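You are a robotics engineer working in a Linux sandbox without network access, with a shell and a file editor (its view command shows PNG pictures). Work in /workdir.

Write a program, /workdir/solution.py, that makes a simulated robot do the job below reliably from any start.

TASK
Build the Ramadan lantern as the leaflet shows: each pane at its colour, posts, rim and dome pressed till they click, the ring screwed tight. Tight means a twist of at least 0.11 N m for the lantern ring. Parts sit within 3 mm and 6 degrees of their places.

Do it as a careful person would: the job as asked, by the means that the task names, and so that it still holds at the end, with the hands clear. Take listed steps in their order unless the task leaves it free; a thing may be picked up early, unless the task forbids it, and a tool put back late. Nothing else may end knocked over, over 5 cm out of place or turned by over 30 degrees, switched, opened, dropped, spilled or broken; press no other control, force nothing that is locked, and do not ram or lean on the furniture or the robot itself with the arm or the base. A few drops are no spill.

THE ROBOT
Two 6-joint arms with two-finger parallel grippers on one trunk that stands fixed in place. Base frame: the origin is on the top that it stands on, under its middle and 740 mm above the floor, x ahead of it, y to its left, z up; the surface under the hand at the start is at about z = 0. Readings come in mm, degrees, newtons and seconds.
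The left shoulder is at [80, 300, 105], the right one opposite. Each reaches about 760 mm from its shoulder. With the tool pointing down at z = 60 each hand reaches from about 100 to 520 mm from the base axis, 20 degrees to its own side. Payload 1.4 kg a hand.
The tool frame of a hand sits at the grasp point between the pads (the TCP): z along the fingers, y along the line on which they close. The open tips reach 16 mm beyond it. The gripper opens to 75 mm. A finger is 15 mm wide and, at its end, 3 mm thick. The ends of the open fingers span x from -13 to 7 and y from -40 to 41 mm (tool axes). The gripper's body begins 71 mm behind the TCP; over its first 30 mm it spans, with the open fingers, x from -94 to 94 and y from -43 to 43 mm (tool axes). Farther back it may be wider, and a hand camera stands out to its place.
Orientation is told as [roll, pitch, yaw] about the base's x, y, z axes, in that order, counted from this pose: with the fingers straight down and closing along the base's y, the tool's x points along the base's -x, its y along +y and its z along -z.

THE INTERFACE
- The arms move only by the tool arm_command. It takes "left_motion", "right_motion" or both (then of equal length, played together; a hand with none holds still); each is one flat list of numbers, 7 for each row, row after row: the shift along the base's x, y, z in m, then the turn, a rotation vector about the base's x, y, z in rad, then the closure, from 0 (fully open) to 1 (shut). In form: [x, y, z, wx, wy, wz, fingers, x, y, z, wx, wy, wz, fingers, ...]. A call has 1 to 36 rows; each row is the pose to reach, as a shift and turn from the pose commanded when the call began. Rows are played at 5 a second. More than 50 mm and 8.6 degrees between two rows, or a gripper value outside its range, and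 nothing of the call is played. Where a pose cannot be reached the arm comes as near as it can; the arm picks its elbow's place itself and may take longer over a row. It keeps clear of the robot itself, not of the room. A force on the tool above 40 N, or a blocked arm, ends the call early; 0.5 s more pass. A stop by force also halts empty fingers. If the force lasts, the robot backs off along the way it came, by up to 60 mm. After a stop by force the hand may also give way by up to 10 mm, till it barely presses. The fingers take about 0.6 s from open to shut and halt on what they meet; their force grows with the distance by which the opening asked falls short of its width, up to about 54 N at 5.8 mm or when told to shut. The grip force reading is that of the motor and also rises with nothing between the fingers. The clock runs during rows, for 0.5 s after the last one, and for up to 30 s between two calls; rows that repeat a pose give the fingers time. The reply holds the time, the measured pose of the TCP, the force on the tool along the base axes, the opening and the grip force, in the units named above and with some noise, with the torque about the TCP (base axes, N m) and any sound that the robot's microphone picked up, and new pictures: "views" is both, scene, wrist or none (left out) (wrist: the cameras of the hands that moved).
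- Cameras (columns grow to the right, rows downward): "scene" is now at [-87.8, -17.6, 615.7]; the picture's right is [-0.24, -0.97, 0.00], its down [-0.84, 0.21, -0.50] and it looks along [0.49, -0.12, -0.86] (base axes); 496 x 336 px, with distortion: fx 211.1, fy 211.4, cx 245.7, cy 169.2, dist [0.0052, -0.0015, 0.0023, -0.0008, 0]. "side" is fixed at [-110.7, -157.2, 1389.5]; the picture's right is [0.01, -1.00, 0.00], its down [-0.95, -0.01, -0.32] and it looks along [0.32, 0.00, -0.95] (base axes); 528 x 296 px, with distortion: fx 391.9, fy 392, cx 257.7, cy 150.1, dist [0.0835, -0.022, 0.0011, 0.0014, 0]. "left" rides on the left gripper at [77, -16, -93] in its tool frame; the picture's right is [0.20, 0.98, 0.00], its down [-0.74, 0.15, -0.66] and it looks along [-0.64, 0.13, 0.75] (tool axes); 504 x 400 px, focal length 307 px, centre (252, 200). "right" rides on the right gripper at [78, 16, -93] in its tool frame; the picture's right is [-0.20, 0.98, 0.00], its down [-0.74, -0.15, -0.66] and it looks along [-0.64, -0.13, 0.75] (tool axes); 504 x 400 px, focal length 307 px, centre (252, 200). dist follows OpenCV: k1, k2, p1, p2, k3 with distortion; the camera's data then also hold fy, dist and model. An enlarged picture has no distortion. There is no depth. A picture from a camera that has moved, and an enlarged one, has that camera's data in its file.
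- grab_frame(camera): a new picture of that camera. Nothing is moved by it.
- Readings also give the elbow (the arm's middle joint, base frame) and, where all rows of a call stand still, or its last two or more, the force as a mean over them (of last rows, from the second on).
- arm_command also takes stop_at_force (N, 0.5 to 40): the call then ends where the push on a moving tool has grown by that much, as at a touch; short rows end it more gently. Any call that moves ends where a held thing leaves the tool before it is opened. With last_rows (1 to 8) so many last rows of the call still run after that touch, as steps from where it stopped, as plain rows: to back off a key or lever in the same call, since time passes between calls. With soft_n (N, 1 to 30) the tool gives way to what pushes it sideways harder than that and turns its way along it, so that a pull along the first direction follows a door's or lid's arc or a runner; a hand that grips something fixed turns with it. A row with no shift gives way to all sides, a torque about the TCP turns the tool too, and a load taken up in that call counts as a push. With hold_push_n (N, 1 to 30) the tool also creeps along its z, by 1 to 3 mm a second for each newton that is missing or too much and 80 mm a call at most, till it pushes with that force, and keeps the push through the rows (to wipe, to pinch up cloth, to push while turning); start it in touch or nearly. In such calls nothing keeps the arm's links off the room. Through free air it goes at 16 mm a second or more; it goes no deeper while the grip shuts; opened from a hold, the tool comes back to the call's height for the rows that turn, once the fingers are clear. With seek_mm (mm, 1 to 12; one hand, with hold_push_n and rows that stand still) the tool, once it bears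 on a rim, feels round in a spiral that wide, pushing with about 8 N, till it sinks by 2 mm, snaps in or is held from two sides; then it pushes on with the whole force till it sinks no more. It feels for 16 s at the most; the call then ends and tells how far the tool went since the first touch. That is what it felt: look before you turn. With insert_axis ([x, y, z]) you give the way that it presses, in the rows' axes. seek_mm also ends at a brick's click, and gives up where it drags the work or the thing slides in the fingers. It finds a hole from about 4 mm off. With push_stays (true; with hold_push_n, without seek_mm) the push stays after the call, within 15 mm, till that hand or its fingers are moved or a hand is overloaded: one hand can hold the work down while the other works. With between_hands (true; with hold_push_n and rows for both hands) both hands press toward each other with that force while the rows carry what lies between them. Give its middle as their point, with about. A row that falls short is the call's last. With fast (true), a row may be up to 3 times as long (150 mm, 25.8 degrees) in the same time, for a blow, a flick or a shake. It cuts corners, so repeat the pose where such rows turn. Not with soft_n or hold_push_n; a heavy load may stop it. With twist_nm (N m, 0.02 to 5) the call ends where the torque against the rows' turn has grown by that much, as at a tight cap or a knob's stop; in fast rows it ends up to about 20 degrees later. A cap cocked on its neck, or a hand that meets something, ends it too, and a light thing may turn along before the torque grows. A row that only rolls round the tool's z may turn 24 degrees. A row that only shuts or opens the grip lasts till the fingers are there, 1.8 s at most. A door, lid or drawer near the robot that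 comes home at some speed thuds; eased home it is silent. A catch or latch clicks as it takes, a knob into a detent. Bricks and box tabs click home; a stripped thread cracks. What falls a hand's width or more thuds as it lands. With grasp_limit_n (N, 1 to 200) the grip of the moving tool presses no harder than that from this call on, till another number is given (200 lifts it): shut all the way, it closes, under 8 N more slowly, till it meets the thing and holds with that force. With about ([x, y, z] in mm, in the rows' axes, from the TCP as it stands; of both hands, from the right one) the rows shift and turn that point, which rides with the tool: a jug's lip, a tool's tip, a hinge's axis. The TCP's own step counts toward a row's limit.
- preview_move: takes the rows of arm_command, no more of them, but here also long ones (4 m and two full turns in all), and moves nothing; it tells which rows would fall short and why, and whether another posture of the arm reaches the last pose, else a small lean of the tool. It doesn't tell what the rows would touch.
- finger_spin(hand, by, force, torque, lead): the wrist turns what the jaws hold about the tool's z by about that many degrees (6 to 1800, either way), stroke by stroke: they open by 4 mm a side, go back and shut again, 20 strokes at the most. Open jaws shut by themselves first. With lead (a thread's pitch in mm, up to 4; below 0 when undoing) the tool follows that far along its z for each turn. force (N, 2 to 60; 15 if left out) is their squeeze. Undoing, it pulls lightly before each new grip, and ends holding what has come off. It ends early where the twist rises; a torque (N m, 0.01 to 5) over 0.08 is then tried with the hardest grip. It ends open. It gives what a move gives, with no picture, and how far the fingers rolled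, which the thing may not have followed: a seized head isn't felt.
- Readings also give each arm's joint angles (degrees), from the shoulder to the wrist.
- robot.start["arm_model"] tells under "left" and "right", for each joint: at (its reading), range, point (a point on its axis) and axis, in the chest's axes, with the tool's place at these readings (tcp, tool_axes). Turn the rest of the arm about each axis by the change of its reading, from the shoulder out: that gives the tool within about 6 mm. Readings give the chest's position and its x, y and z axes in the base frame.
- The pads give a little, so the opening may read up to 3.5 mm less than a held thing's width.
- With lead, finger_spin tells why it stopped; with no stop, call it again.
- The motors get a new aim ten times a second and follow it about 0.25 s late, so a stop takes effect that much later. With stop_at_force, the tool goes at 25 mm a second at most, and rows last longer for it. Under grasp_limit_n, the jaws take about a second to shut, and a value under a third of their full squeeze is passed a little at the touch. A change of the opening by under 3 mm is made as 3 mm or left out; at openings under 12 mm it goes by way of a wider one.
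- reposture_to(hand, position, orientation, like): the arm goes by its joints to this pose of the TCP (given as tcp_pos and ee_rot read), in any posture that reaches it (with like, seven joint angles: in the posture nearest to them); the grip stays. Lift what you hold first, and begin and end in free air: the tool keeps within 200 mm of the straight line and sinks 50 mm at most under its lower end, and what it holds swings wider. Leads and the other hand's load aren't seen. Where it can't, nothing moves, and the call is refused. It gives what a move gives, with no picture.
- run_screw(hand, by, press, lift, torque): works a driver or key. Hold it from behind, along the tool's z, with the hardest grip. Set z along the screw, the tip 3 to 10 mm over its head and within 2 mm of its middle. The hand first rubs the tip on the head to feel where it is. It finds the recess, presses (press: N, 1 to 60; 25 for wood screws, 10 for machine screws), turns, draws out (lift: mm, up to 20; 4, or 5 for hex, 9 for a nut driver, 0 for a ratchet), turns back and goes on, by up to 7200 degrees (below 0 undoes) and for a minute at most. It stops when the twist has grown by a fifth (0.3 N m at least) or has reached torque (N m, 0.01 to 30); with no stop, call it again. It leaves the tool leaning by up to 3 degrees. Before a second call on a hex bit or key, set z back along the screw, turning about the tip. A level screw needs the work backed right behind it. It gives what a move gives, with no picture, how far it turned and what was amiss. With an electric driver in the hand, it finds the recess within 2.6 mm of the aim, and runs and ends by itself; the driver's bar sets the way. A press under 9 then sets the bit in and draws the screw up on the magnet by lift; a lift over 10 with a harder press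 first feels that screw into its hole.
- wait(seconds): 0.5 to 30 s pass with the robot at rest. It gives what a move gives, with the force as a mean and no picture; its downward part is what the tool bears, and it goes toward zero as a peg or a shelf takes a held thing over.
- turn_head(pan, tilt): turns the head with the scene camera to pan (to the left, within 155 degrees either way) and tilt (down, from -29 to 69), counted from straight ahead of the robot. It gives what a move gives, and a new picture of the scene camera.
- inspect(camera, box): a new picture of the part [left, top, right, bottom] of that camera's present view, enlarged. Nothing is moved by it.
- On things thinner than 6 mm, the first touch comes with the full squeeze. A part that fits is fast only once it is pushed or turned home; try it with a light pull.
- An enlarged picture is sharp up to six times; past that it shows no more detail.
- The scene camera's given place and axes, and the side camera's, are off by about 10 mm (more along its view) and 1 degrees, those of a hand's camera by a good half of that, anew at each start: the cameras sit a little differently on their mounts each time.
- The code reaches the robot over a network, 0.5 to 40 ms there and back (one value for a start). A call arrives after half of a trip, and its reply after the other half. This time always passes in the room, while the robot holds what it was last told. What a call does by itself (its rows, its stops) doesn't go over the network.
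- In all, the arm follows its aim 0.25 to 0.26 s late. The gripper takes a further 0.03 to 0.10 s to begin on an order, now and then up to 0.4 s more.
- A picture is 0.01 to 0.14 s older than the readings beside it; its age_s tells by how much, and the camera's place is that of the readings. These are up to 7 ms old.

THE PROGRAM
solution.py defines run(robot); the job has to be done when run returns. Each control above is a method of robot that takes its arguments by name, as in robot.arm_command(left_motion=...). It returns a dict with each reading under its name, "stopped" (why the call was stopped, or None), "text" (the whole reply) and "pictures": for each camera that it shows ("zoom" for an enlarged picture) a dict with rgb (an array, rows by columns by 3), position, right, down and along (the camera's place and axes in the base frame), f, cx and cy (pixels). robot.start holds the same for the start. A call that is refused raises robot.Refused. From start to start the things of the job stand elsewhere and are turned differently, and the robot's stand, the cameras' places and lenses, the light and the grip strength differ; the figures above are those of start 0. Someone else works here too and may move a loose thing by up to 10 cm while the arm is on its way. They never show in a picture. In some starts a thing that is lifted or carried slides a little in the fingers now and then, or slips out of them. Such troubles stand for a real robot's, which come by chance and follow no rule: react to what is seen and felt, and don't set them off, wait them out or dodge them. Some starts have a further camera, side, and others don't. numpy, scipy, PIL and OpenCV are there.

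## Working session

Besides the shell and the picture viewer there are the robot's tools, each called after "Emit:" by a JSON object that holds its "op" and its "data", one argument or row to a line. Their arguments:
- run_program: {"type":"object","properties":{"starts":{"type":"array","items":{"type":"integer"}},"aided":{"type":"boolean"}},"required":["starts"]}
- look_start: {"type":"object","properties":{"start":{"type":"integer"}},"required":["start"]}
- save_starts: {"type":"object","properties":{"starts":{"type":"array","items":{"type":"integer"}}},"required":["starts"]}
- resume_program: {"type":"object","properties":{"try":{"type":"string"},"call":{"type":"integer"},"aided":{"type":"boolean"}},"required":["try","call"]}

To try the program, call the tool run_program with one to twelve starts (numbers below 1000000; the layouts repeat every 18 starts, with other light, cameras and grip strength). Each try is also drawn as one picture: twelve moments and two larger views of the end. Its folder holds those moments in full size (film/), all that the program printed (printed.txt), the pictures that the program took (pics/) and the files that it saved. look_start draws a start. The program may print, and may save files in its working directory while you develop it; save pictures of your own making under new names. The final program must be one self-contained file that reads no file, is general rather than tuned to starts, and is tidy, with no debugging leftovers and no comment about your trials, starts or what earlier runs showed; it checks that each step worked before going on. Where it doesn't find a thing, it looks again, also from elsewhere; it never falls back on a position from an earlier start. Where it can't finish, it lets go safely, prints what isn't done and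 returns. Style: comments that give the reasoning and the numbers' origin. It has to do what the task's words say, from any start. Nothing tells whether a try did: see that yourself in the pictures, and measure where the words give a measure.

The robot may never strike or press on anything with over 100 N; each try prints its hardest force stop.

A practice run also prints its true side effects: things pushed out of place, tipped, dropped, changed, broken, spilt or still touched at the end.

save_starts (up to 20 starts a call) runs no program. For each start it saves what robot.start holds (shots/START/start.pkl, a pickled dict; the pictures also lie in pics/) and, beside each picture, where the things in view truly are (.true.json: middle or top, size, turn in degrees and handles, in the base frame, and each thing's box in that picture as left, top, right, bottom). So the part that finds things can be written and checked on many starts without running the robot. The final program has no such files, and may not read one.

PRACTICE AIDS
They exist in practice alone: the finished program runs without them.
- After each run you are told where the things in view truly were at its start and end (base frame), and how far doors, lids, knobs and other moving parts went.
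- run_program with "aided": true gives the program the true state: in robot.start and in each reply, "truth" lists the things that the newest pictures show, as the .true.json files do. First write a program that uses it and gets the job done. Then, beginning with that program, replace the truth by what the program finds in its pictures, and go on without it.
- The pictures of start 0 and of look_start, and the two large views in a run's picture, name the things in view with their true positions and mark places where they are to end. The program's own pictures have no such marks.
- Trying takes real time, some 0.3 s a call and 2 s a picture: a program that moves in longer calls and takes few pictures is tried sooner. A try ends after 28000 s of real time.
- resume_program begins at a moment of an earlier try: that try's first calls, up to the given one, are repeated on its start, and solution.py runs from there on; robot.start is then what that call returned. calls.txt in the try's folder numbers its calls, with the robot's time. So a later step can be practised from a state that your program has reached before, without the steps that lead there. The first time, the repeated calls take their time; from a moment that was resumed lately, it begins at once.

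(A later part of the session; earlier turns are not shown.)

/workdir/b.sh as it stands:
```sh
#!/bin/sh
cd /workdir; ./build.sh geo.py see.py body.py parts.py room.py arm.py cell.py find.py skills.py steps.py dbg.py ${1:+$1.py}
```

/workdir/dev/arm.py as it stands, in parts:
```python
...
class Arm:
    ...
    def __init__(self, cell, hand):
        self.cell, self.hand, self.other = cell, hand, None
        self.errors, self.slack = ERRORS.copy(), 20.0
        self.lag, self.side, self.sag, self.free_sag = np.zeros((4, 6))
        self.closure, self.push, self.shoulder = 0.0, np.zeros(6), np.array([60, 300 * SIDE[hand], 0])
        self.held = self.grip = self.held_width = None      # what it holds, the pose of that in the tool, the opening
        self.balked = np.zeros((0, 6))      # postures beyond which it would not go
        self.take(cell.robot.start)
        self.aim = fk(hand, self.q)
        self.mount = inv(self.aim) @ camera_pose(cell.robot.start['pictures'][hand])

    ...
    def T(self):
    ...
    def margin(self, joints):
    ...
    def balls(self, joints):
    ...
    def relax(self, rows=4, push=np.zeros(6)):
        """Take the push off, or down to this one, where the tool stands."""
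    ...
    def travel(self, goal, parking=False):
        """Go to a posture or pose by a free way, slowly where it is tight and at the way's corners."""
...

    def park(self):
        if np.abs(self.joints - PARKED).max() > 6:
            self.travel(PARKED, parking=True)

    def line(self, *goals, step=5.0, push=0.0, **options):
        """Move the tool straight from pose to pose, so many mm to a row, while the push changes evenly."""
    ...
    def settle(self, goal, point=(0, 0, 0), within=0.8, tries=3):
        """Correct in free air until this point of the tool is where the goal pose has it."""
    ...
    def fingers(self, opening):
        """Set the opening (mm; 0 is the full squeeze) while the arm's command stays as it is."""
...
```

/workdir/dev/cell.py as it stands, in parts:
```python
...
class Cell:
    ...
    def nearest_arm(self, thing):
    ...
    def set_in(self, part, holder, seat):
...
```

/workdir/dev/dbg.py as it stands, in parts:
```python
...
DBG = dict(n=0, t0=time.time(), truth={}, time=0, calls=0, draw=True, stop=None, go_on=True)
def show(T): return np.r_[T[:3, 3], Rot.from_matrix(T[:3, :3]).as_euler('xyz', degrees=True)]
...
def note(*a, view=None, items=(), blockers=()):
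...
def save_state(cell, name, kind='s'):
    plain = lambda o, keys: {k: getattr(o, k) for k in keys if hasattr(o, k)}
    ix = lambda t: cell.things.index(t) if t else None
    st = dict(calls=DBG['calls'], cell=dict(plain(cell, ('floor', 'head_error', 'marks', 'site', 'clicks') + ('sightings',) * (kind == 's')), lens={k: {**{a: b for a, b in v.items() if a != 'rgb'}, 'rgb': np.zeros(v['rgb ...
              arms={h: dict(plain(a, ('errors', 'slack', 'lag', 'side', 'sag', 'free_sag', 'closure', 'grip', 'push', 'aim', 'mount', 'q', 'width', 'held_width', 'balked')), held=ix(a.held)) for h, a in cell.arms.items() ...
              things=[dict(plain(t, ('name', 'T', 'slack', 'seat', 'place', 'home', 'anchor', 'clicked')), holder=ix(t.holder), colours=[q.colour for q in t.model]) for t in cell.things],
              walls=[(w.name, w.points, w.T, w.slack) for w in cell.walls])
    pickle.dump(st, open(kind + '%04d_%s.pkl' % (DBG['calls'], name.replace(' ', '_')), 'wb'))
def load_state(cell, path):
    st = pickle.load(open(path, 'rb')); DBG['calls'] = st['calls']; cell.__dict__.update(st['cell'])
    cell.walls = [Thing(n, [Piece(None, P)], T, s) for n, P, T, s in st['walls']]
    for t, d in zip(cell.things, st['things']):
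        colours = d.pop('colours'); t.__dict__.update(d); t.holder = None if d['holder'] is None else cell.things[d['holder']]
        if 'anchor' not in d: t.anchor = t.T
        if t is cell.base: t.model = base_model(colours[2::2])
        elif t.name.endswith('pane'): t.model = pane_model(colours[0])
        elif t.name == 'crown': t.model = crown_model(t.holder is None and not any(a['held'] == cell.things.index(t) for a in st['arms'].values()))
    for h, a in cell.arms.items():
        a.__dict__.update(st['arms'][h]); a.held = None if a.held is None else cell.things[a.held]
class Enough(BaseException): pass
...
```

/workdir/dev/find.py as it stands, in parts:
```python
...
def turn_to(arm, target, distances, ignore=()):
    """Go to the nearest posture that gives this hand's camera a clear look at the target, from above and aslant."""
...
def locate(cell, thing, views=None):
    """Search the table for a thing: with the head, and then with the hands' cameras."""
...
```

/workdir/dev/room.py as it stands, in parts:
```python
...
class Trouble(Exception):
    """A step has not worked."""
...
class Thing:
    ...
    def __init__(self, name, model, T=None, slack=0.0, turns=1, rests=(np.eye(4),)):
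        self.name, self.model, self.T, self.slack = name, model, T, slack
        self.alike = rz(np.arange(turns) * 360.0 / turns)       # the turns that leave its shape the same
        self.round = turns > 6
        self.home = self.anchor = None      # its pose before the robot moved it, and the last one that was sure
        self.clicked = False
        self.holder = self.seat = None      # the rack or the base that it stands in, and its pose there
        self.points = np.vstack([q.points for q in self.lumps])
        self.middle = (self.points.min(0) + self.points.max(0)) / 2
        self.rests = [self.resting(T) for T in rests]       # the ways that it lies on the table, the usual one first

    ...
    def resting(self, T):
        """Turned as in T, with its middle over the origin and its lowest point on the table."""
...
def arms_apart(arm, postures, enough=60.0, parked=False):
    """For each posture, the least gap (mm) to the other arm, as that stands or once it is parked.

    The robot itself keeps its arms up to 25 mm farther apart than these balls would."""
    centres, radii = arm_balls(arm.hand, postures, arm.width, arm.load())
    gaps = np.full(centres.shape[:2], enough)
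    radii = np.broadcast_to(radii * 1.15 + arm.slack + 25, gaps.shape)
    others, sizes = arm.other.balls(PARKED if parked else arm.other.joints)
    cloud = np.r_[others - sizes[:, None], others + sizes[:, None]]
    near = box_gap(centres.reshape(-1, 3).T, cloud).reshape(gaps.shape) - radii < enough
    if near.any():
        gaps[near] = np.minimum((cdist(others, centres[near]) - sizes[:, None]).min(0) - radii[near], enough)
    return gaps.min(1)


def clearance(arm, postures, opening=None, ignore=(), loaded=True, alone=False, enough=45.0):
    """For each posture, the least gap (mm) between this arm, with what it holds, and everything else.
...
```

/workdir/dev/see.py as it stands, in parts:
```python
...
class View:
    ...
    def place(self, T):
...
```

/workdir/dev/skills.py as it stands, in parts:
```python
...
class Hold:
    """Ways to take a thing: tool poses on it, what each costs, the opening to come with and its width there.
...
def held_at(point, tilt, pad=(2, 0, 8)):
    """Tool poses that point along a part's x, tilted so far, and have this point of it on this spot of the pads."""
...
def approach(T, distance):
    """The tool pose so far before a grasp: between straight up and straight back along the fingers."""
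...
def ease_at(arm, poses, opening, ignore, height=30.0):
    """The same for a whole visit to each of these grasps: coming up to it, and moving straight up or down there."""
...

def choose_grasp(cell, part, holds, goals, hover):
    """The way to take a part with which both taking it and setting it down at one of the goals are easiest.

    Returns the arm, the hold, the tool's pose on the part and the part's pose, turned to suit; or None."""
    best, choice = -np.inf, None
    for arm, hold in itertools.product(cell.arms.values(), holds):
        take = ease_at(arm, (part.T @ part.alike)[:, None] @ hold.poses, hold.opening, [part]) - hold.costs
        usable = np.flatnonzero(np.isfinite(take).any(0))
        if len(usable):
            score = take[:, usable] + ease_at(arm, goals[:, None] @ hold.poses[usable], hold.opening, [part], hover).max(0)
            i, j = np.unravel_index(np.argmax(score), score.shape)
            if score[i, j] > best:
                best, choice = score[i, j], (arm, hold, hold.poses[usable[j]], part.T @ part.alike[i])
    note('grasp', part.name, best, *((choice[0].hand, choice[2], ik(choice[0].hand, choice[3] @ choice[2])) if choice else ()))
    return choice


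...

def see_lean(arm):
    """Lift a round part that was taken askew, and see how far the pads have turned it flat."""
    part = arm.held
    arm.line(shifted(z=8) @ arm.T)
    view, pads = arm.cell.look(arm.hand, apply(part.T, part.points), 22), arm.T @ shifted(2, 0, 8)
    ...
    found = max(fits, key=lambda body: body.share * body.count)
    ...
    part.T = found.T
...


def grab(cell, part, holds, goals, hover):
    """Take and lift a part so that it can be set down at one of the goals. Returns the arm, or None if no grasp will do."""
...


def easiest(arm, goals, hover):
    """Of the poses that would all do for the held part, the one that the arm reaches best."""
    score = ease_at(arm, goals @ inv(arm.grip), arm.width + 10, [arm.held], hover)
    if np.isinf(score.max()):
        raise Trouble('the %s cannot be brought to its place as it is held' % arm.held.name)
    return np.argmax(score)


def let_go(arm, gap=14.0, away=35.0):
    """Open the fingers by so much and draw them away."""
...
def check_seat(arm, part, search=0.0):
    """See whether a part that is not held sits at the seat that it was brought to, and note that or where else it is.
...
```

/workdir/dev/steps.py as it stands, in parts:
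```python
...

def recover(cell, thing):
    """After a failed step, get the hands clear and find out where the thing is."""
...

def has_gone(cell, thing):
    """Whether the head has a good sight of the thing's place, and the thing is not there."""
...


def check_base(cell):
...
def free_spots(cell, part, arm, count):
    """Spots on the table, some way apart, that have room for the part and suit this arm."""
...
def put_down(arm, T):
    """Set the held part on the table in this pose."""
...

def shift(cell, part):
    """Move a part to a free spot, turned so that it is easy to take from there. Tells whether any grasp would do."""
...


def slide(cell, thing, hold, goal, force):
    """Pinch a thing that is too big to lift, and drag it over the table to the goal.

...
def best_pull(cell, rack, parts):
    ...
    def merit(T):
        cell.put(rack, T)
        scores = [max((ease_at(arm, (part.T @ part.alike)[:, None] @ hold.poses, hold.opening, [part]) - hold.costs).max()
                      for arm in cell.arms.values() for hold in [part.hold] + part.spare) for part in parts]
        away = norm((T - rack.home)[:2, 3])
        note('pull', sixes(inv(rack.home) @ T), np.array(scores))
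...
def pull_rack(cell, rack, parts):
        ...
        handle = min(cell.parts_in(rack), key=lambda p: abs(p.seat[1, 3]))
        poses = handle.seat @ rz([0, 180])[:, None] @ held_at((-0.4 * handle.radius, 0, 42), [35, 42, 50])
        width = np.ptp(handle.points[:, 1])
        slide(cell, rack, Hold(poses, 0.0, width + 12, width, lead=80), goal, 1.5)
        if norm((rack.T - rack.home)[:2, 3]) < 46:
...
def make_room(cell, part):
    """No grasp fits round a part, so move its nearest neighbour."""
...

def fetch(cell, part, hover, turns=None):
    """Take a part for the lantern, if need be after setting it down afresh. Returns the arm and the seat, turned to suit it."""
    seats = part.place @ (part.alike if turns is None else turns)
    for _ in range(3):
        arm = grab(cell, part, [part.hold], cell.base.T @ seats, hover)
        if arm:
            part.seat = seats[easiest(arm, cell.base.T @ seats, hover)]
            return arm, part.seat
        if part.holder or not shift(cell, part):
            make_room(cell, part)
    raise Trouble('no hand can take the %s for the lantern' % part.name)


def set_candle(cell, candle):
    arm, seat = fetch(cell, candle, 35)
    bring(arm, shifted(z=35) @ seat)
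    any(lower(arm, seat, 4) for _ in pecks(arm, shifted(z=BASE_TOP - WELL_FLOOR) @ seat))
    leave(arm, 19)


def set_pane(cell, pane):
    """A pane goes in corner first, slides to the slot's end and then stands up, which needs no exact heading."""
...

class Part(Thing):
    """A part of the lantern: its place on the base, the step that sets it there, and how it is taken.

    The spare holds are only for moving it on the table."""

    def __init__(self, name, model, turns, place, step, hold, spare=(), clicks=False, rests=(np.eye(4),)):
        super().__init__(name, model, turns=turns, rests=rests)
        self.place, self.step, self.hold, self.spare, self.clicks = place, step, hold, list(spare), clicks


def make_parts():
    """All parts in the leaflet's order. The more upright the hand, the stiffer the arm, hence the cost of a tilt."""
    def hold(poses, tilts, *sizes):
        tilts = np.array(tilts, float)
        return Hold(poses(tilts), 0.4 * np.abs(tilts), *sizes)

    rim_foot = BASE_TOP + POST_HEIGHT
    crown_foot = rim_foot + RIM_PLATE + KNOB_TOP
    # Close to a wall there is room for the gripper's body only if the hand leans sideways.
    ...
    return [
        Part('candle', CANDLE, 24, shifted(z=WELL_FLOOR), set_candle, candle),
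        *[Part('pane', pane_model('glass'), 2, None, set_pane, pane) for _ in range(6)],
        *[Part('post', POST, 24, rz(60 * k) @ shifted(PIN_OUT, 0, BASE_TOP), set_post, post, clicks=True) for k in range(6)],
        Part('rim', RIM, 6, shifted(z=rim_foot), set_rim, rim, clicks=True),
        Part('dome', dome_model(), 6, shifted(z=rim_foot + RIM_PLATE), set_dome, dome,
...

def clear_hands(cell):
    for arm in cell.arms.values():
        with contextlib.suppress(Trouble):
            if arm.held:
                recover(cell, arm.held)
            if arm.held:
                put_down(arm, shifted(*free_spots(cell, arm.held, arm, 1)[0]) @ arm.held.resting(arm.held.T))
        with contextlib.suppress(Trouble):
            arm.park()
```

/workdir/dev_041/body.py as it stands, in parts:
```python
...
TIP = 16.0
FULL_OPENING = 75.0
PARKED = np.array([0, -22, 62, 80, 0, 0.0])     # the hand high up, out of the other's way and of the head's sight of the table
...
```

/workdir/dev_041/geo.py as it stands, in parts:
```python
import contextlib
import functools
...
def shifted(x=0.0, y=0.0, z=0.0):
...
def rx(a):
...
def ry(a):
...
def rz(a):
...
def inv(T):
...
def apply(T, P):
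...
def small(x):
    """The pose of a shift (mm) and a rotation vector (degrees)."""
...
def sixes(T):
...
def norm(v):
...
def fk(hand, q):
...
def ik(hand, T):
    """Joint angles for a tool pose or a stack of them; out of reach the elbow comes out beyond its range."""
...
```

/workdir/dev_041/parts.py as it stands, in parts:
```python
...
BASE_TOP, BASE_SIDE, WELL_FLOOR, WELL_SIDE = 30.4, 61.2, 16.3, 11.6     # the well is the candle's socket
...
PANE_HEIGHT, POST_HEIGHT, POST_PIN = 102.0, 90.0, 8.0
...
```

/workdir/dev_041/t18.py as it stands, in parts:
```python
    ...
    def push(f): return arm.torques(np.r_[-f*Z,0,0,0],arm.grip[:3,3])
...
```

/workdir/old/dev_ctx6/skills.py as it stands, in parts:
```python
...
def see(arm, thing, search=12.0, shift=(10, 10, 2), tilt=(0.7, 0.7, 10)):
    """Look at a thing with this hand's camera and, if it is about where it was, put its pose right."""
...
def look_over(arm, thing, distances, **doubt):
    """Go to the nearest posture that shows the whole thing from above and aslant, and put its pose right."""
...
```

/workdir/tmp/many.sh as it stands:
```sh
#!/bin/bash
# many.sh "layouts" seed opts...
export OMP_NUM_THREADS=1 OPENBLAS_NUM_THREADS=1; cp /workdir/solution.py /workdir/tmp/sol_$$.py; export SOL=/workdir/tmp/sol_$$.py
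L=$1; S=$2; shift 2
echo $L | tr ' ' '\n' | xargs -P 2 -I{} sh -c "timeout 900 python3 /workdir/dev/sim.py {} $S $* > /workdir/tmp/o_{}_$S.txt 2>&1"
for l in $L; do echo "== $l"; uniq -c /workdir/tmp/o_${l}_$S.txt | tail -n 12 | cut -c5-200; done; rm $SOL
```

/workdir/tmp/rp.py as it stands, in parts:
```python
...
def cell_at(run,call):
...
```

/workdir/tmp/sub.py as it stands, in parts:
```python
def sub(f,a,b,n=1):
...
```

```bash
cd /workdir; cat > tmp/p5.py <<'E'
import sys,re; sys.path.insert(0,'tmp')
from sub import sub
def between(f,a,b,new):
    s=open('dev/'+f).read(); i=s.index(a); j=s.index(b,i); open('dev/'+f,'w').write(s[:i]+new+s[j:])
# station
sub('arm.py',"        self.balked = np.zeros((0, 6))      # postures beyond which it would not go\n",
"        self.manner = None      # the kind of grasp that it holds it with\n        self.station = PARKED       # the posture in which it waits while the other arm works\n        self.balked = np.zeros((0, 6))      # postures beyond which it would not go\n")
sub('arm.py',"""        if np.abs(self.joints - PARKED).max() > 6:
            self.travel(PARKED, parking=True)""","""        if np.abs(self.joints - self.station).max() > 6:
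            self.travel(self.station, parking=True)""")
sub('room.py',"""    The robot itself keeps its arms up to 25 mm farther apart than these balls would.\"\"\"""","""    The robot itself keeps its arms up to 25 mm farther apart than these balls would, but lets the fingers meet.\"\"\"""")
sub('room.py',"""    radii = np.broadcast_to(radii * 1.15 + arm.slack + 25, gaps.shape)
    others, sizes = arm.other.balls(PARKED if parked else arm.other.joints)""","""    radii = np.broadcast_to(radii * 1.15 + arm.slack + (25 if arm.other.station is PARKED else np.clip(2 * radii, 6, 25)), gaps.shape)
    others, sizes = arm.other.balls(arm.other.station if parked else arm.other.joints)""")
between('skills.py','def choose_grasp','def see_lean','''Grasp = collections.namedtuple('Grasp', 'score arm hold tool pose', defaults=[None] * 4)


def choose_grasp(arms, part, holds, goals, hover):
    """The way to take a part with which both taking it and setting it down at one of the goals (if any) are easiest.

    It names the arm (None if no grasp will do), the hold, the tool's pose on the part and the part's pose, turned to suit."""
    best = Grasp(-np.inf)
    for arm, hold in itertools.product(arms, holds):
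        score = ease_at(arm, (part.T @ part.alike)[:, None] @ hold.poses, hold.opening, [part]) - hold.costs
        usable = np.isfinite(score).any(0)
        if usable.any() and goals is not None:
            score[:, usable] += ease_at(arm, goals[:, None] @ hold.poses[usable], hold.opening, [part], hover).max(0)
        i, j = np.unravel_index(np.argmax(score), score.shape)
        if score[i, j] > best.score:
            best = Grasp(score[i, j], arm, hold, hold.poses[j], part.T @ part.alike[i])
    return best


def take(arm, part, hold, grasp, **doubt):
    """Come up to a part, looking at it on the way, and close on it."""
    # A part in a holder is held to its place but may lean; on the table it is the other way round.
    doubt = {'shift': (4, 4, 2), 'tilt': (2, 2, 3)} if part.holder else doubt
    note('grasp', part.name, arm.hand, grasp, ik(arm.hand, part.T @ grasp))
    arm.closure = 1 - hold.opening / FULL_OPENING
    arm.travel(approach(part.T @ grasp, hold.lead))
    if not see(arm, part, search=14, **doubt):
        raise Trouble('the %s is not where it was' % part.name)
    arm.line(approach(part.T @ grasp, 14))
    see(arm, part, search=0, **doubt)
    if hold.bear:
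        arm.settle(shifted(z=9) @ part.T @ grasp, (2, 0, TIP))
        arm.line(shifted(z=-hold.bear) @ part.T @ grasp, step=3, touching=True)
    else:
        arm.settle(part.T @ grasp, (2, 0, 8), 1.5, 2)
    off = sixes(inv(arm.T) @ part.T @ grasp)
    note('at grasp', off)
    arm.fingers(0)
    note('closed', arm.width, DBG['last'][arm.hand + '_gripper_force'])
    lean = math.degrees(math.asin(grasp[2, 1])) * part.round
    if not max(hold.width - 5.0, 1.0) < arm.width < hold.width + 2.5 + 0.3 * abs(lean):
        arm.fingers(hold.opening)
        arm.line(approach(arm.T, hold.lead))
        raise Trouble('the fingers missed the %s' % part.name)
    part.taken_from = (part.holder, part.seat)
    part.holder, part.seat, part.clicked, arm.manner = None, None, False, hold
    # The pads have centred the part between them and turned it flat against them.
    arm.hold(part, small(off * [1, 0, 1, 0, 1, 0]) @ inv(grasp))
    if abs(lean) > 1 and arm.other.station is PARKED:
        see_lean(arm)


''')
between('skills.py','def grab','def easiest','''def grab(cell, part, holds, goals, hover, arms=None):
    """Take and lift a part so that it can be set down at one of the goals. Returns the arm, or None if no grasp will do."""
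    if cell.hand_with(part):
        return cell.hand_with(part)
    arms, whole = arms or cell.arms.values(), part.holder or part
    choice = choose_grasp(arms, part, holds, goals, hover)
    if whole is part or whole.slack:
        if not look_over(choice.arm or cell.nearest_arm(part), whole):
            raise Trouble('the %s is not where it was' % whole.name)
        choice = choose_grasp(arms, part, holds, goals, hover)
    if choice.arm:
        part.T = choice.pose
        take(choice.arm, part, choice.hold, choice.tool)
        choice.arm.line(shifted(z=30) @ choice.arm.T)
        note('lifted', choice.arm.width)
    return choice.arm


def pass_on(giver, goals, hover):
    """Hold a part upright in the air, where the other hand takes it in the usual way. Returns that hand's arm."""
    def choice_at(posture):
        giver.station, giver.held, part.T = posture, None, fk(giver.hand, posture) @ giver.grip
        return choose_grasp([taker], part, [part.hold], goals, hover)

    part, taker, chance = giver.held, giver.other, np.random.default_rng(0)
    taker.park()
    poses = shifted(*chance.uniform((170, -250, 90), (400, 250, 240), (2000, 3)).T) @ rz(chance.uniform(0, 360, 2000))
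    postures = ik(giver.hand, poses @ inv(giver.grip))
    postures = postures[giver.margin(postures) > 12]
    postures = postures[clearance(giver, postures) > 20][:40] if len(postures) else postures
    try:
        best = max(postures, key=lambda posture: choice_at(posture).score, default=None)
        if best is None or not choice_at(best).arm:
            raise Trouble('the %s cannot be passed to the other hand' % part.name)
        giver.held = part
        giver.travel(best, parking=True)
        choice = choice_at(giver.joints)
        if not choice.arm:
            raise Trouble('the other hand cannot get at the %s' % part.name)
        part.T = choice.pose
        take(taker, part, choice.hold, choice.tool, shift=6, tilt=(3, 3, 3))
    finally:
        giver.station, giver.held = PARKED, None if taker.held else part
    giver.fingers(giver.width + 16)
    giver.line(giver.T @ shifted(z=-40))
    giver.park()
    return taker


''')
sub('cell.py','''    def park(self):''','''    def hand_with(self, thing):
        return next((arm for arm in self.arms.values() if arm.held is thing), None)

    def park(self):''')
sub('room.py',"        self.clicked = False\n","        self.clicked, self.taken_from = False, (None, None)\n")
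between('steps.py','def recover','def has_gone','''def free_hands(cell):
    """Take any push off, let go of what is better not lifted, and get out of tight places."""
    for arm in cell.arms.values():
        part = arm.held
        if arm.push.any() and not (part and part.clicked):
            arm.relax()
        if part and (arm.width < 0.4 * arm.held_width or part not in cell.parts or part.clicked):
            let_go(arm, 12)
        elif clearance(arm, arm.joints)[0] < 8 or part and part.T[2, 3] < 15:
            with contextlib.suppress(Trouble):
                arm.line(shifted(z=25) @ arm.T if part else approach(arm.T, 30))


def recover(cell, thing):
    """After a failed step, get the hands clear and find out where the thing is."""
    def over(holder, seat):
        return seat is not None and holder is not None and norm((thing.T - holder.T @ seat)[:2, 3]) < 25

    free_hands(cell)
    if cell.hand_with(thing) or thing.holder is cell.base:
        return
    if thing.T is not None:
        arm = cell.nearest_arm(thing)
        if thing.taken_from[0] in cell.racks and over(*thing.taken_from):       # it may have dropped back
            cell.set_in(thing, *thing.taken_from)
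        if thing.holder:
            if not look_over(arm, thing.holder):
                locate(cell, thing.holder)
            if look_over(arm, thing):
                return
        elif over(cell.base, thing.seat):
            check_base(cell)
            thing.T = cell.base.T @ thing.seat
            if turn_to(arm, apply(thing.T, thing.middle), (170, 260), [thing]) and check_seat(arm, thing, 6):
                return
        elif abs(apply(thing.T, thing.points)[:, 2].min()) < 8 and look_over(arm, thing):
            return
    locate(cell, thing)


''')
sub('steps.py',"        if thing.holder is None and thing not in (cell.left.held, cell.right.held) \\","        if thing.holder is None and not cell.hand_with(thing) \\")
between('steps.py','def shift(cell','def slide','''def shift(cell, part, arms=None):
    """Move a part to a free spot, turned so that one of these arms can easily take it. Tells whether any grasp would do."""
    goals, (hold, rest) = [], (part.across, part.rests[-1]) if part.fallen else (part.hold, part.rests[0])
    for arm in arms or cell.arms.values():
        poses = (shifted(*free_spots(cell, part, arm, 5).T)[:, None] @ rz(np.arange(0, 360, 30)) @ rest).reshape(-1, 4, 4)
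        score = ease_at(arm, poses[:, None] @ hold.poses, hold.opening, [part]).max(1)
        goals += list(poses[score > score.max(initial=-np.inf) - 4])
    if not goals:
        raise Trouble('there is no free spot for the %s' % part.name)
    goals = np.array(goals)
    arm = grab(cell, part, [part.hold] + part.spare, goals, 25)
    if arm:
        put_down(arm, goals[easiest(arm, goals, 25)])
        if not see(arm, part):
            raise Trouble('the %s is not where it was set down' % part.name)
    return arm is not None


''')
sub('steps.py',"""        scores = [max((ease_at(arm, (part.T @ part.alike)[:, None] @ hold.poses, hold.opening, [part]) - hold.costs).max()
                      for arm in cell.arms.values() for hold in [part.hold] + part.spare) for part in parts]
""","""        scores = [choose_grasp(cell.arms.values(), part, [part.hold] + part.spare * (part.holder is None), None, 0).score
                  for part in parts]
""")
sub('steps.py',"""        poses = handle.seat @ rz([0, 180])[:, None] @ held_at((-0.4 * handle.radius, 0, 42), [35, 42, 50])
        width = np.ptp(handle.points[:, 1])
""","""        length, width, _ = np.ptp(handle.points, axis=0)
        poses = handle.seat @ rz([0, 180])[:, None] @ held_at((-0.2 * length, 0, 42), [35, 42, 50])
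""")
between('steps.py','def fetch','def set_candle','''def fetch(cell, part, hover, turns=None):
    """Take a part for the lantern, if need be after setting it down afresh. Returns the arm and the seat, turned to suit it."""
    seats = part.place @ (part.alike if turns is None else turns)
    goals, givers = cell.base.T @ seats, None
    for _ in range(4):
        if part.fallen:
            givers = [arm.other for arm in cell.arms.values()
                      if np.isfinite(ease_at(arm, goals[:, None] @ part.hold.poses, part.hold.opening, [part], hover)).any()]
            arm = grab(cell, part, [part.across], None, 0, givers)
        else:
            arm = grab(cell, part, [part.hold], goals, hover)
        if arm:
            arm = pass_on(arm, goals, hover) if arm.manner is part.across else arm
            part.seat = seats[easiest(arm, goals, hover)]
            return arm, part.seat
        if part.holder or not shift(cell, part, givers):
            make_room(cell, part)
    raise Trouble('no hand can take the %s for the lantern' % part.name)


''')
between('steps.py','class Part','def make_parts','''class Part(Thing):
    """A part of the lantern: its place on the base, the step that sets it there, and how it is taken.

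    The spare holds are only for moving it on the table. A part that can fall over has a hold across it for that
    case, and then its last rest is the lying one."""

    def __init__(self, name, model, turns, place, step, hold, spare=(), across=None, clicks=False, rests=(np.eye(4),)):
        super().__init__(name, model, turns=turns, rests=rests)
        self.place, self.step, self.hold, self.spare, self.across, self.clicks = place, step, hold, list(spare), across, clicks
        if across:
            self.spare += [across, Hold(across.poses @ rz(180), across.costs, across.opening, across.width, across.bear)]

    @property
    def fallen(self):
        return self.across is not None and abs(self.T[2, 2]) < 0.5


''')
sub('steps.py','''    rim_foot = BASE_TOP + POST_HEIGHT
''','''    def across(height, width, thickness, yaw=0):
        """From above on a lying part, near its foot. The fingertips, 11.6 mm wide, just touch the table."""
        leans = np.array([0, -12, 12])
        depths = thickness / 2 - 0.8 - 5.8 * np.abs(np.sin(np.radians(leans)))
        return Hold(rz(yaw) @ shifted(depths) @ held_at((0, 0, height), 90 + leans, (1.2, 0, TIP)), 0.4 * np.abs(leans), width + 14, width, 2.0)

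    rim_foot = BASE_TOP + POST_HEIGHT
''')
sub('steps.py',"set_candle, candle),","set_candle, candle, across=across(11, 22, 22), rests=[np.eye(4), ry(90)]),")
sub('steps.py',"set_pane, pane) for","set_pane, pane, across=across(35, 42, 4, 90), rests=[rx(-90)]) for")
sub('steps.py',"set_post, post, clicks=True) for k","set_post, post,\n               across=across(32, 11, 11), clicks=True, rests=[ry(90)]) for k")
between('steps.py','def clear_hands','@@@' if 0 else 'arm.park()\n','''def clear_hands(cell):
    """Set down what is still held, and park the arms."""
    with contextlib.suppress(Trouble):
        free_hands(cell)
    for arm in cell.arms.values():
        with contextlib.suppress(Trouble):
            if arm.held:
                spots = shifted(*free_spots(cell, arm.held, arm, 6).T)
                goals = (spots[:, None] @ rz(np.arange(0, 360, 20)) @ arm.held.resting(arm.held.T)).reshape(-1, 4, 4)
                put_down(arm, goals[easiest(arm, goals, 25)])
        with contextlib.suppress(Trouble):
            ''')
sub('skills.py',"    if np.isinf(score.max()):\n        raise Trouble('the %s cannot be brought","    if np.isinf(score).all():\n        raise Trouble('the %s cannot be brought")
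sub('dbg.py',"held=ix(a.held))","held=ix(a.held), across=bool(a.held) and a.manner is getattr(a.held, 'across', 0))")
sub('dbg.py',"a.held = None if a.held is None else cell.things[a.held]","a.held = None if a.held is None else cell.things[a.held]; a.manner = a.held and (a.held.across if getattr(a, 'across', 0) else getattr(a.held, 'hold', 0))")
E
python3 tmp/p5.py; head -20 dev/geo.py | grep import; sed -i 's/^import contextlib/import collections\nimport contextlib/' dev/geo.py; ./b.sh; sed -n '60,235p' dev/sim.py | grep -n "drop\|held\|grip" | cut -c1-250
```

```text
import contextlib
import functools
import itertools
import math
import cv2
import numpy as np
from scipy.optimize import linear_sum_assignment
from scipy.sparse.csgraph import dijkstra
from scipy.spatial import ConvexHull
from scipy.spatial.distance import cdist
from scipy.spatial.transform import Rotation as Rot
21:        """A frame, and the box in it to which the held part's origin is kept."""
37:        arm.q, arm.F, arm.Mz, p = arm.free, 0, 0, arm.held
54:            if p is w.base or not s.opt.get('static'): w.put(p, level(arm.T @ arm.grip))
58:            J = np.array([arm.torques(np.r_[d, 0, 0, 0], arm.grip[:3, 3]) for d in S[:3, :3].T]); G = np.degrees(J / STIFFNESS); Jm = np.radians(J) * 1000
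59:            loose = apply(inv(S), (arm.T @ arm.grip)[:3, 3]) + Jm @ (arm.free - arm.q); C = Jm @ G.T; F = np.zeros(3)
64:        arm.F = F[2]; p.T = arm.T @ arm.grip
74:        if arm.held and want > arm.width + 1:
75:            p, arm.held = arm.held, None
82:        if arm.held: return
94:                arm.width = max(hi - lo - 0.8, 1.8); arm.held = t; arm.grip = (np.eye(4) if t.name == 'ring' and s.screw else shifted(y=-(lo + hi) / 2)) @ back @ t.T; t.holder = None; s.grabs += 1
96:                    z = arm.grip[:3, 2]; c = np.array([2, 0, 8]); arm.grip = pose(turn(np.cross(z, unit(z * (1, 0, 1))) * s.opt.get('flat', 1)), c) @ shifted(*-c) @ arm.grip; arm.width = 21 if s.opt.get('flat', 1) else arm.width
97:                if t.name in str(s.opt.get('drop', '')).replace('_', ' ') and t in w.parts: s.slip = ['drop', s.t + s.rng.uniform(2, 5)]; s.opt.pop('drop')
115:            r[h + '_width'] = round(a.width, 1); r[h + '_contact_force'] = [0, 0, a.F]; r[h + '_ft_torque'] = [0, 0, a.Mz + 0.03]; r[h + '_gripper_force'] = 0
126:            if s.slip and arm.held and s.t > s.slip[1] and getattr(arm.held, 'at', None) is None:
128:                    d = np.r_[s.rng.normal(0, 2), 0, abs(s.rng.normal(0, 2)), 0, s.rng.normal(0, 4), 0]; arm.grip = shifted(2, 0, 8) @ small(d) @ shifted(-2, 0, -8) @ arm.grip; s.say('SLID', d.round(1))
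129:                else: p, arm.held, arm.width = arm.held, None, 0.0; s.fall(p); out['stopped'] = 'the held thing left the tool'
135:                centres, radii = arm_balls(arm.hand, arm.joints, arm.width, arm.load()); centres = centres[0].T.copy(); n = len(radii) - (len(arm.load()) if arm.held else 0)
137:                    if t is arm.held or t.holder and t.holder is arm.held: continue
139:                    if arm.held and (t.holder is w.base or t is w.base or t in w.racks) and (getattr(arm.held, 'at', 0) is not None or t in w.racks or arm.held.T[2, 3] < 45): g = g[:n]
145:                if t.name == name and not s.moved and t.holder is None and not arm.held and 130 < norm(arm.T[:3, 3] - t.T[:3, 3]) < 190 and s.t > s.opt.get('after', 130):
```

```bash
cd /workdir; sed -n '128,160p' dev/sim.py | cut -c1-330; grep -n "def fall" -A8 dev/sim.py | cut -c1-300
```

```text
            if s.screw: s.screw[0] -= turned / 360; arm.Mz = max(0, -s.screw[0]) * 360 * 0.016
            elif arm.F > 1.5 and turned > 2: s.screw = [s.opt.get('thread', 6.5)]
            if s.screw: p.T = shifted(*apply(w.base.T, p.at[:3, 3] + Z * max(s.screw[0], 0))) @ rz(yaw)
    def close(s, arm, want, reply):
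        w = s.w
        if arm.held and want > arm.width + 1:
            p, arm.held = arm.held, None
            if p in w.parts:
                if getattr(p, 'at', None) is not None:
                    rel = inv(w.base.T @ p.at) @ p.T; yaw = heading(rel[:, 0]); yaw -= wrap(yaw, 360 / len(p.alike)) * (len(p.alike) < 10 and p.name != 'ring')
                    if p.step is set_pane and s.marks[int(round((heading(p.at[:, 3]) - 30) / 60)) % 6] not in p.name: s.say('WRONG COLOUR')
                    w.set_in(p, w.base, p.at @ shifted(z=max(s.screw[0], 0) if p.name == 'ring' and s.screw else 0) @ rz(yaw))
                else: s.fall(p)
        if arm.held: return
        if want < arm.width - 0.5:
            back = inv(arm.T); best = None
            pad = np.array([(x, y, z) for x, z in ((6.5, 15.5), (2, 15), (-4, 15), (2, 12), (2, 8), (5, 3), (-8, 6), (5, -6), (-2, -5), (-14, 0)) for y in np.arange(-arm.width / 2, arm.width / 2, 0.2)])
            for t in w.parts + [w.base]:
                if t.T is None or norm(t.T[:3, 3] - arm.T[:3, 3]) > 130: continue
                P = apply(inv(t.T) @ arm.T, pad).T; ins = np.min([q.gap(P) for q in t.lumps[int(t.name == "post" and t.T[2, 2] > .9 and arm.width < 10.5):]], 0) < 0.05
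                if t is w.base: ins &= np.hypot(P[0], P[1]) > WELL_SIDE
                if ins.any(): best = (t, pad[ins, 1].min(), pad[ins, 1].max()); break
            if best and best[2] - best[1] > want:
                t, lo, hi = best
                if t.holder in w.racks and arm.T[2, 3] < 75: t = t.holder
                arm.width = max(hi - lo - 0.8, 1.8); arm.held = t; arm.grip = (np.eye(4) if t.name == 'ring' and s.screw else shifted(y=-(lo + hi) / 2)) @ back @ t.T; t.holder = None; s.grabs += 1
                if t.name == 'candle':
                    z = arm.grip[:3, 2]; c = np.array([2, 0, 8]); arm.grip = pose(turn(np.cross(z, unit(z * (1, 0, 1))) * s.opt.get('flat', 1)), c) @ shifted(*-c) @ arm.grip; arm.width = 21 if s.opt.get('flat', 1) else arm.width
                if t.name in str(s.opt.get('drop', '')).replace('_', ' ') and t in w.parts: s.slip = ['drop', s.t + s.rng.uniform(2, 5)]; s.opt.pop('drop')
                elif s.rng.uniform() < s.opt.get('slide', 0) and t in w.parts and not s.screw: s.slip = ['slide', s.t + s.rng.uniform(1, 8)]
                return
        arm.width = want
    def fall(s, p):
160:    def fall(s, p):
161-        w = s.w; low = apply(p.T, p.points)[:, 2].min(); p.inside = False
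162-        if low < 3:
163-            k = np.argmin([min(angle((R @ A)[2, :3], p.T[2, :3]) for A in p.alike) for R in p.rests]); up = min((p.rests[k] @ A for A in p.alike), key=lambda R: angle(R[2, :3], p.T[2, :3]))
164-            yaw = turn_between(up, p.T); M = p.T[:3, :3] @ up[:3, :3].T; p.T = shifted(*apply(p.T, p.middle)[:2]) @ rz(heading(M[:, 0])) @ up; return
165-        rest = p.rests[s.rng.integers(len(p.rests))] if p.step not in (set_pane, set_post) else p.resting(rx(90)); at = apply(p.T, p.middle)
166-        for r in range(20, 400, 2):
167-            spot = np.r_[at[:2] + s.rng.normal(0, r / 2, 2), 0]
168-            if table_gaps(w, spot[None], [p])[0] > np.linalg.norm(apply(rest, p.points)[:, :2], axis=1).max() and spot[0] > 150: break
```

```bash
cd /workdir; python3 - <<'E'
s=open('dev/sim.py').read()
s=s.replace("""            if p in w.parts:
                if getattr(p, 'at', None) is not None:""","""            if p in w.parts and arm.other.held is not p:
                if getattr(p, 'at', None) is not None:""")
s=s.replace("rest = p.rests[s.rng.integers(len(p.rests))] if p.step not in (set_pane, set_post) else p.resting(rx(90))","rest = p.rests[-1]")
s=s.replace("if t.name == 'candle':\n                    z","if t.name == 'candle' and not arm.other.held:\n                    z")
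open('dev/sim.py','w').write(s)
E
./b.sh; time tmp/many.sh "1 13" 5 drop=post skip=7 stop=rim; tmp/many.sh "10 4" 6 drop=red_pane stop=post
```

```text
== 1
  1    SIM 243 FELL post from 51 [320. -59.   0.] [-1.  0.  0.]
  1 post: the right arm fell short: the held thing left the tool
  2    SIM 288 HIT other arm
  2    SIM 289 HIT other arm
  1    SIM 290 HIT other arm
  1 ENOUGH
  1 real 128 sim 485 calls 378 arm 23 pics 17
  1 RESULT 1 5 in base: 13 snapped 6 twist None
== 13
  1 base: the base has not come to its site
  1    SIM 306 FELL post from 37 [ 443. -213.    0.] [-1.  0.  0.]
  1 post: the right arm fell short: the held thing left the tool
  4 post: the post is nowhere to be seen
  1 GAVE UP no success with the post in 5 tries
  1 real 101 sim 495 calls 348 arm 11 pics 14
  1 RESULT 13 5 in base: 7 snapped 0 twist None
== 10
  2 pane rack: no hand can drag the pane rack
  1 red pane: no success with the pane rack in 2 tries
  2 pane rack: no hand can drag the pane rack
  1 red pane: no success with the pane rack in 2 tries
  2 pane rack: no hand can drag the pane rack
  1 red pane: no success with the pane rack in 2 tries
  2 pane rack: no hand can drag the pane rack
  1 red pane: no success with the pane rack in 2 tries
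  1 SKIPPED red pane
  1 ENOUGH
  1 real 396 sim 1303 calls 1172 arm 31 pics 35
  1 RESULT 10 6 in base: 2 snapped 0 twist None
== 4
  1    SIM 404 FELL red pane from 114 [353. 360.   0.] [ 0. -1.  0.]
  1    SIM 539 HIT left red pane -1.5 ball 150 load
  1    SIM 567 HIT left red pane -1.9 ball 150 load
  1    SIM 575 HIT left red pane -1.9 ball 163 load
  1    SIM 609 HIT left red pane -1.7 ball 168 load
  1    SIM 611 HIT left green pane -2.0 ball 87 
  1    SIM 639 HIT left red pane -1.6 ball 163 load
  1    SIM 659 HIT left red pane -1.6 ball 150 load
  1    SIM 729 HIT left red pane -1.5 ball 157 load
  1 ENOUGH
  1 real 218 sim 1361 calls 1023 arm 42 pics 25
  1 RESULT 4 6 in base: 6 snapped 0 twist None
real	2m8.858s
user	3m44.690s
sys	0m2.532s
```

```bash
cd /workdir; cat tmp/o_10_6.txt | uniq -c | head -12 | cut -c1-150; grep -v "route\|  #\|^c[0-9]* pull\|see scene" simruns/10_6/log.txt | sed -n '/set_part candle/,$p' | head -24 | cut -c1-150; echo; grep -A14 "TROUBLE" simruns/13_5/log.txt | grep -v "route" | sed -n '1,3p;16,26p' | cut -c1-150; grep "=====\|TROUB" simruns/4_6/log.txt | tail -12 | cut -c1-120
```

```text
      5 candle: no hand can take the candle for the lantern
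      1 SKIPPED candle
      1    SIM 963 FELL red pane from 45 [350. 366.   0.] [ 0. -1.  0.]
      1 red pane: the left arm fell short: the held thing left the tool
      4 red pane: the red pane cannot be passed to the other hand
      1 SKIPPED red pane
      1    SIM 1121 HIT left green pane -1.8 ball 161 load
      1 green pane: the fingers missed the green pane
      1    SIM 1127 FELL red pane from 114 [351. 329.   0.] [ 0. -1.  0.]
      2 pane rack: no hand can drag the pane rack
      1 green pane: no success with the pane rack in 2 tries
      2 pane rack: no hand can drag the pane rack
c144 ===== set_part candle 0 189.10 
c152 see left candle [514.3 197.8 0.3 -0.1 -0 54.8] [-0.61 0.66 0.35 -0.06 -0 -0.] 0.78 81 
c154 see left candle [513.8 197.9 0.3 -0 0 54.8] [-0.18 0.49 -0.09 0.05 0.01 -0.] 0.79 81 
c154 ===== pull pane rack 0 195.50 
c156 see left pane rack [443.9 269.7 -0.1 0 -0 -175.1] [0.03 -0.2 -0.09 0.02 -0 0.06] 0.93 419 
c156 slide pane rack left 18.54 [443.9 269.7 -0.1 0 -0 -175.1] [420 267.7 -0.1 0 0 172.9] 
c159 see left pane rack [443.9 270 -0.1 0 0 -175.] [0.04 -0.25 -0.01 -0.01 0.01 0.07] 0.94 423 
c159 grasp pane rack left [13.2 20 53.7 180 50 -0.] [-12.3 -3.1 136.7 -2.3 13.2 11.3] 
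c161 see left pane rack [443.6 269.7 0.3 0 -0.2 -175.1] [0.33 0.23 0.39 -0 -0.25 -0.11] 0.99 316 
c163 see left pane rack [443.9 269.8 -0 0 -0 -175.1] [-0.3 -0.03 -0.34 -0.01 0.22 0.03] 1.00 393 
c164 at grasp [-0.01 -0.01 0.06 0.04 -0.01 0.02] 
c165 closed 3.00 0 
c165 drag [443.9 269.8 -0 0 -0 -175.1] 23.97 1.50 0.00 3.00 [0 0 0.] 
c166 drag [407.5 268.3 -8.7 0.1 -2.6 172.8] 12.58 1.00 -0.02 3.00 [0 0 0.] 
c167 drag [431.5 266.8 10.2 -0.2 2.6 173.] 11.47 1.00 0.01 3.00 [0 0 0.] 
c168 drag [408.6 269.2 -9.3 0.2 -2.5 173.3] 11.53 1.00 0.04 3.00 [0 0 0.] 
c169 drag [431 266.1 9.6 0.1 2.5 173.1] 11.12 1.00 -0.03 3.00 [0 0 0.] 
c170 drag [408.9 269.8 -9.2 -0.3 -2.4 172.7] 11.36 1.00 0.03 3.00 [0 0 0.] 
c171 drag [430.8 265.7 8.8 0.1 2.3 172.9] 10.97 1.00 0.06 3.00 [0 0 0.] 
c172 drag [408.5 269.2 -9.4 0.2 -2.5 173.3] 11.66 1.04 0.09 3.00 [0 0 0.] 
c173 drag [432 265.9 11.8 0.1 2.9 172.9] 12.06 1.00 0.12 3.00 [0 0 0.] 
c174 drag [408.9 269.6 -8.4 0 -2.3 173.1] 11.25 1.00 0.25 3.00 [0 0 0.] 
c179 see left pane rack [432.9 267.8 0.4 0.1 -0.2 173.4] [-0.96 -0.45 0.4 0.08 -0.25 0.18] 1.00 289 
c181 see left candle [514.4 198.1 0.4 -0.1 -0 54.8] [0.46 -0.38 0.15 -0.07 -0.05 0.] 0.83 103 

c148 TROUBLE base the base has not come to its site set_base:2110 < guarded:2563 
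c148 ===== set_base base 1 193.80 
c151 see right base [198.2 -22.9 0.1 -0 -0 -127.5] [-0.36 0.1 0.1 0 0 -0.08] 0.92 362 
--
c217 TROUBLE post the right arm fell short: the held thing left the tool follow:974 < travel:997 < bring:1764 < set_post:2165 < set_part:2442 < guarde
c217 ===== set_part post 1 306.10 
c221 see right post rack [405.5 13.6 -0.2 -0 0 177.3] [0.05 -0.27 0.05 -0.03 0.02 -0.01] 0.87 389 
c223 see right post [400.8 -86.3 4.8 -0 0 177.3] [0 0 0 0 0 0.] 0.00 0 
c252 TROUBLE post the post is nowhere to be seen locate:1401 < recover:1909 
c252 ===== set_part post 2 350.60 
c283 TROUBLE post the post is nowhere to be seen locate:1401 < recover:1909 
c283 ===== set_part post 3 395.30 
c314 TROUBLE post the post is nowhere to be seen locate:1401 < recover:1909 
c314 ===== set_part post 4 440.00 
c297 ===== set_part red pane 2 386.70 
c302 TROUBLE red pane the red pane cannot be passed to the other hand pass_on:1619 < fetch:2127 < set_pane:2147 < set_pa
c302 ===== set_part red pane 3 386.70 
c307 TROUBLE red pane the red pane cannot be passed to the other hand pass_on:1619 < fetch:2127 < set_pane:2147 < set_pa
c307 ===== set_part red pane 4 386.70 
c312 TROUBLE red pane the red pane cannot be passed to the other hand pass_on:1619 < fetch:2127 < set_pane:2147 < set_pa
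c313 ===== set_part red pane 0 391.60 
c326 TROUBLE red pane the fingers missed the red pane take:1563 < grab:1598 < fetch:2125 < set_pane:2147 < set_part:2442
c326 ===== set_part red pane 1 403.60 
c337 ===== pull pane rack 0 411.00 
c966 ===== set_part blue pane 0 1286.60 
c992 ===== set_part green pane 0 1318.10 
```

```bash
cd /workdir; grep -v "route\|  #\|see scene" simruns/10_6/log.txt | sed -n '/^c181/,$p' | awk '!/pull \[/ || !/inf/' | head -9 | cut -c1-150; cat > tmp/l3.py <<'E'
exec(open('/workdir/tmp/g2.py').read())
cell=cell_at('simruns/4_6',300); giver=[a for a in cell.arms.values() if a.held][0]; part,taker=giver.held,giver.other; print(giver.hand,show(giver.grip).round(),show(inv(giver.grip)).round())
goals=cell.base.T@part.place@part.alike; chance=np.random.default_rng(0)
poses = shifted(*chance.uniform((170, -250, 90), (400, 250, 240), (2000, 3)).T) @ rz(chance.uniform(0, 360, 2000))
postures = ik(giver.hand, poses @ inv(giver.grip)); m=giver.margin(postures)>12; print(m.sum()); postures=postures[m]; c=clearance(giver,postures); print((c>20).sum()); postures=postures[c>20]
print('goal',ease_at(taker,goals[:,None]@part.hold.poses,22,[part],30).round())
for q in postures[:12]:
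    giver.station, giver.held, part.T = q, None, fk(giver.hand, q) @ giver.grip
    P=((part.T@part.alike)[:,None]@part.hold.poses).reshape(-1,4,4); Q=ik(taker.hand,P); mm=taker.margin(Q)
    print(q.round(),show(part.T).round()[[0,1,2,5]],mm.max().round(),arms_apart(taker,Q[mm>2],60,True).round() if (mm>2).any() else '',choose_grasp([taker],part,[part.hold],goals,30).score)
E
python3 tmp/l3.py
```

```text
c181 see left candle [514.4 198.1 0.4 -0.1 -0 54.8] [0.46 -0.38 0.15 -0.07 -0.05 0.] 0.83 103 
c183 see left candle [514.4 198.2 0.4 -0.1 -0.1 54.8] [0.15 0.03 -0 -0.01 -0.02 0.] 0.84 104 
c183 ===== pull pane rack 0 237.90 
c185 see left pane rack [433.3 267.8 -0 -0 -0.1 173.5] [-0.38 -0.07 -0.43 -0.08 0.19 0.1] 0.94 438 
c185 pull [24 -0 -0 -0 0 -12.] [5.6] 
c185 pull [20.8 12 -0 0 0 -12.] [-0.15] 
c185 pull [12 -20.8 -0 0 0 -12.] [-0.02] 
c185 pull [20.8 -12 -0 -0 0 -12.] [5.5] 
c185 pull [32 0 -0 0 0 0.] [-1.67] 
left [ 35.   0.   7.  78.  -0. -90.] [ -0. -14.  33.   0.  78.  90.]
207
111
goal [[-inf -inf -inf -inf -inf -inf -inf]
 [ 23.  24.  24.  24.  24.  24.  20.]]
[-10.  -7. 151. -72. -49.  14.] [ 396.   93.  188. -151.] 14.0 [-13] -inf
[-66.  24. 118. -67.  36.  -9.] [ 387. -150.  167. -119.] 27.0 [ -6  -8 -13] -inf
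[-82.  37.  91. -61.  57. -19.] [ 298. -244.  197. -113.] -9.0  -inf
[-39. -15. 162. -69.  -4.   1.] [ 359.   42.  161. -133.] 43.0 [ -6  -8 -13] -inf
[-77.  15. 117. -64.  57. -19.] [ 320. -126.  230. -108.] 7.0 [-13] -inf
[-82.  12. 125. -64.  45. -12.] [ 259. -163.  204. -126.] 18.0 [ -6  -8 -13] -inf
[-48.  24. 103. -52. -37.   9.] [ 357. -205.  227. -177.] 22.0 [ -8 -13] -inf
[-80.  23. 108. -57.  41. -11.] [ 275. -227.  211. -129.] 6.0 [-13] -inf
[-56.   6. 131. -60.  16.  -3.] [ 388.  -94.  203. -130.] 30.0 [ -6  -8 -13] -inf
[-61.  12. 135. -69.  21.  -5.] [ 363. -107.  168. -129.] 37.0 [ -4  -6  -8 -13] -inf
[-76.  29. 118. -71.  34.  -8.] [ 294. -214.  142. -131.] 27.0 [ -1  -4  -6  -8 -13] -inf
[-51.  35.  96. -57. -40.  10.] [ 350. -246.  183.  178.] 31.0 [ -4  -6  -8 -13] -inf
```

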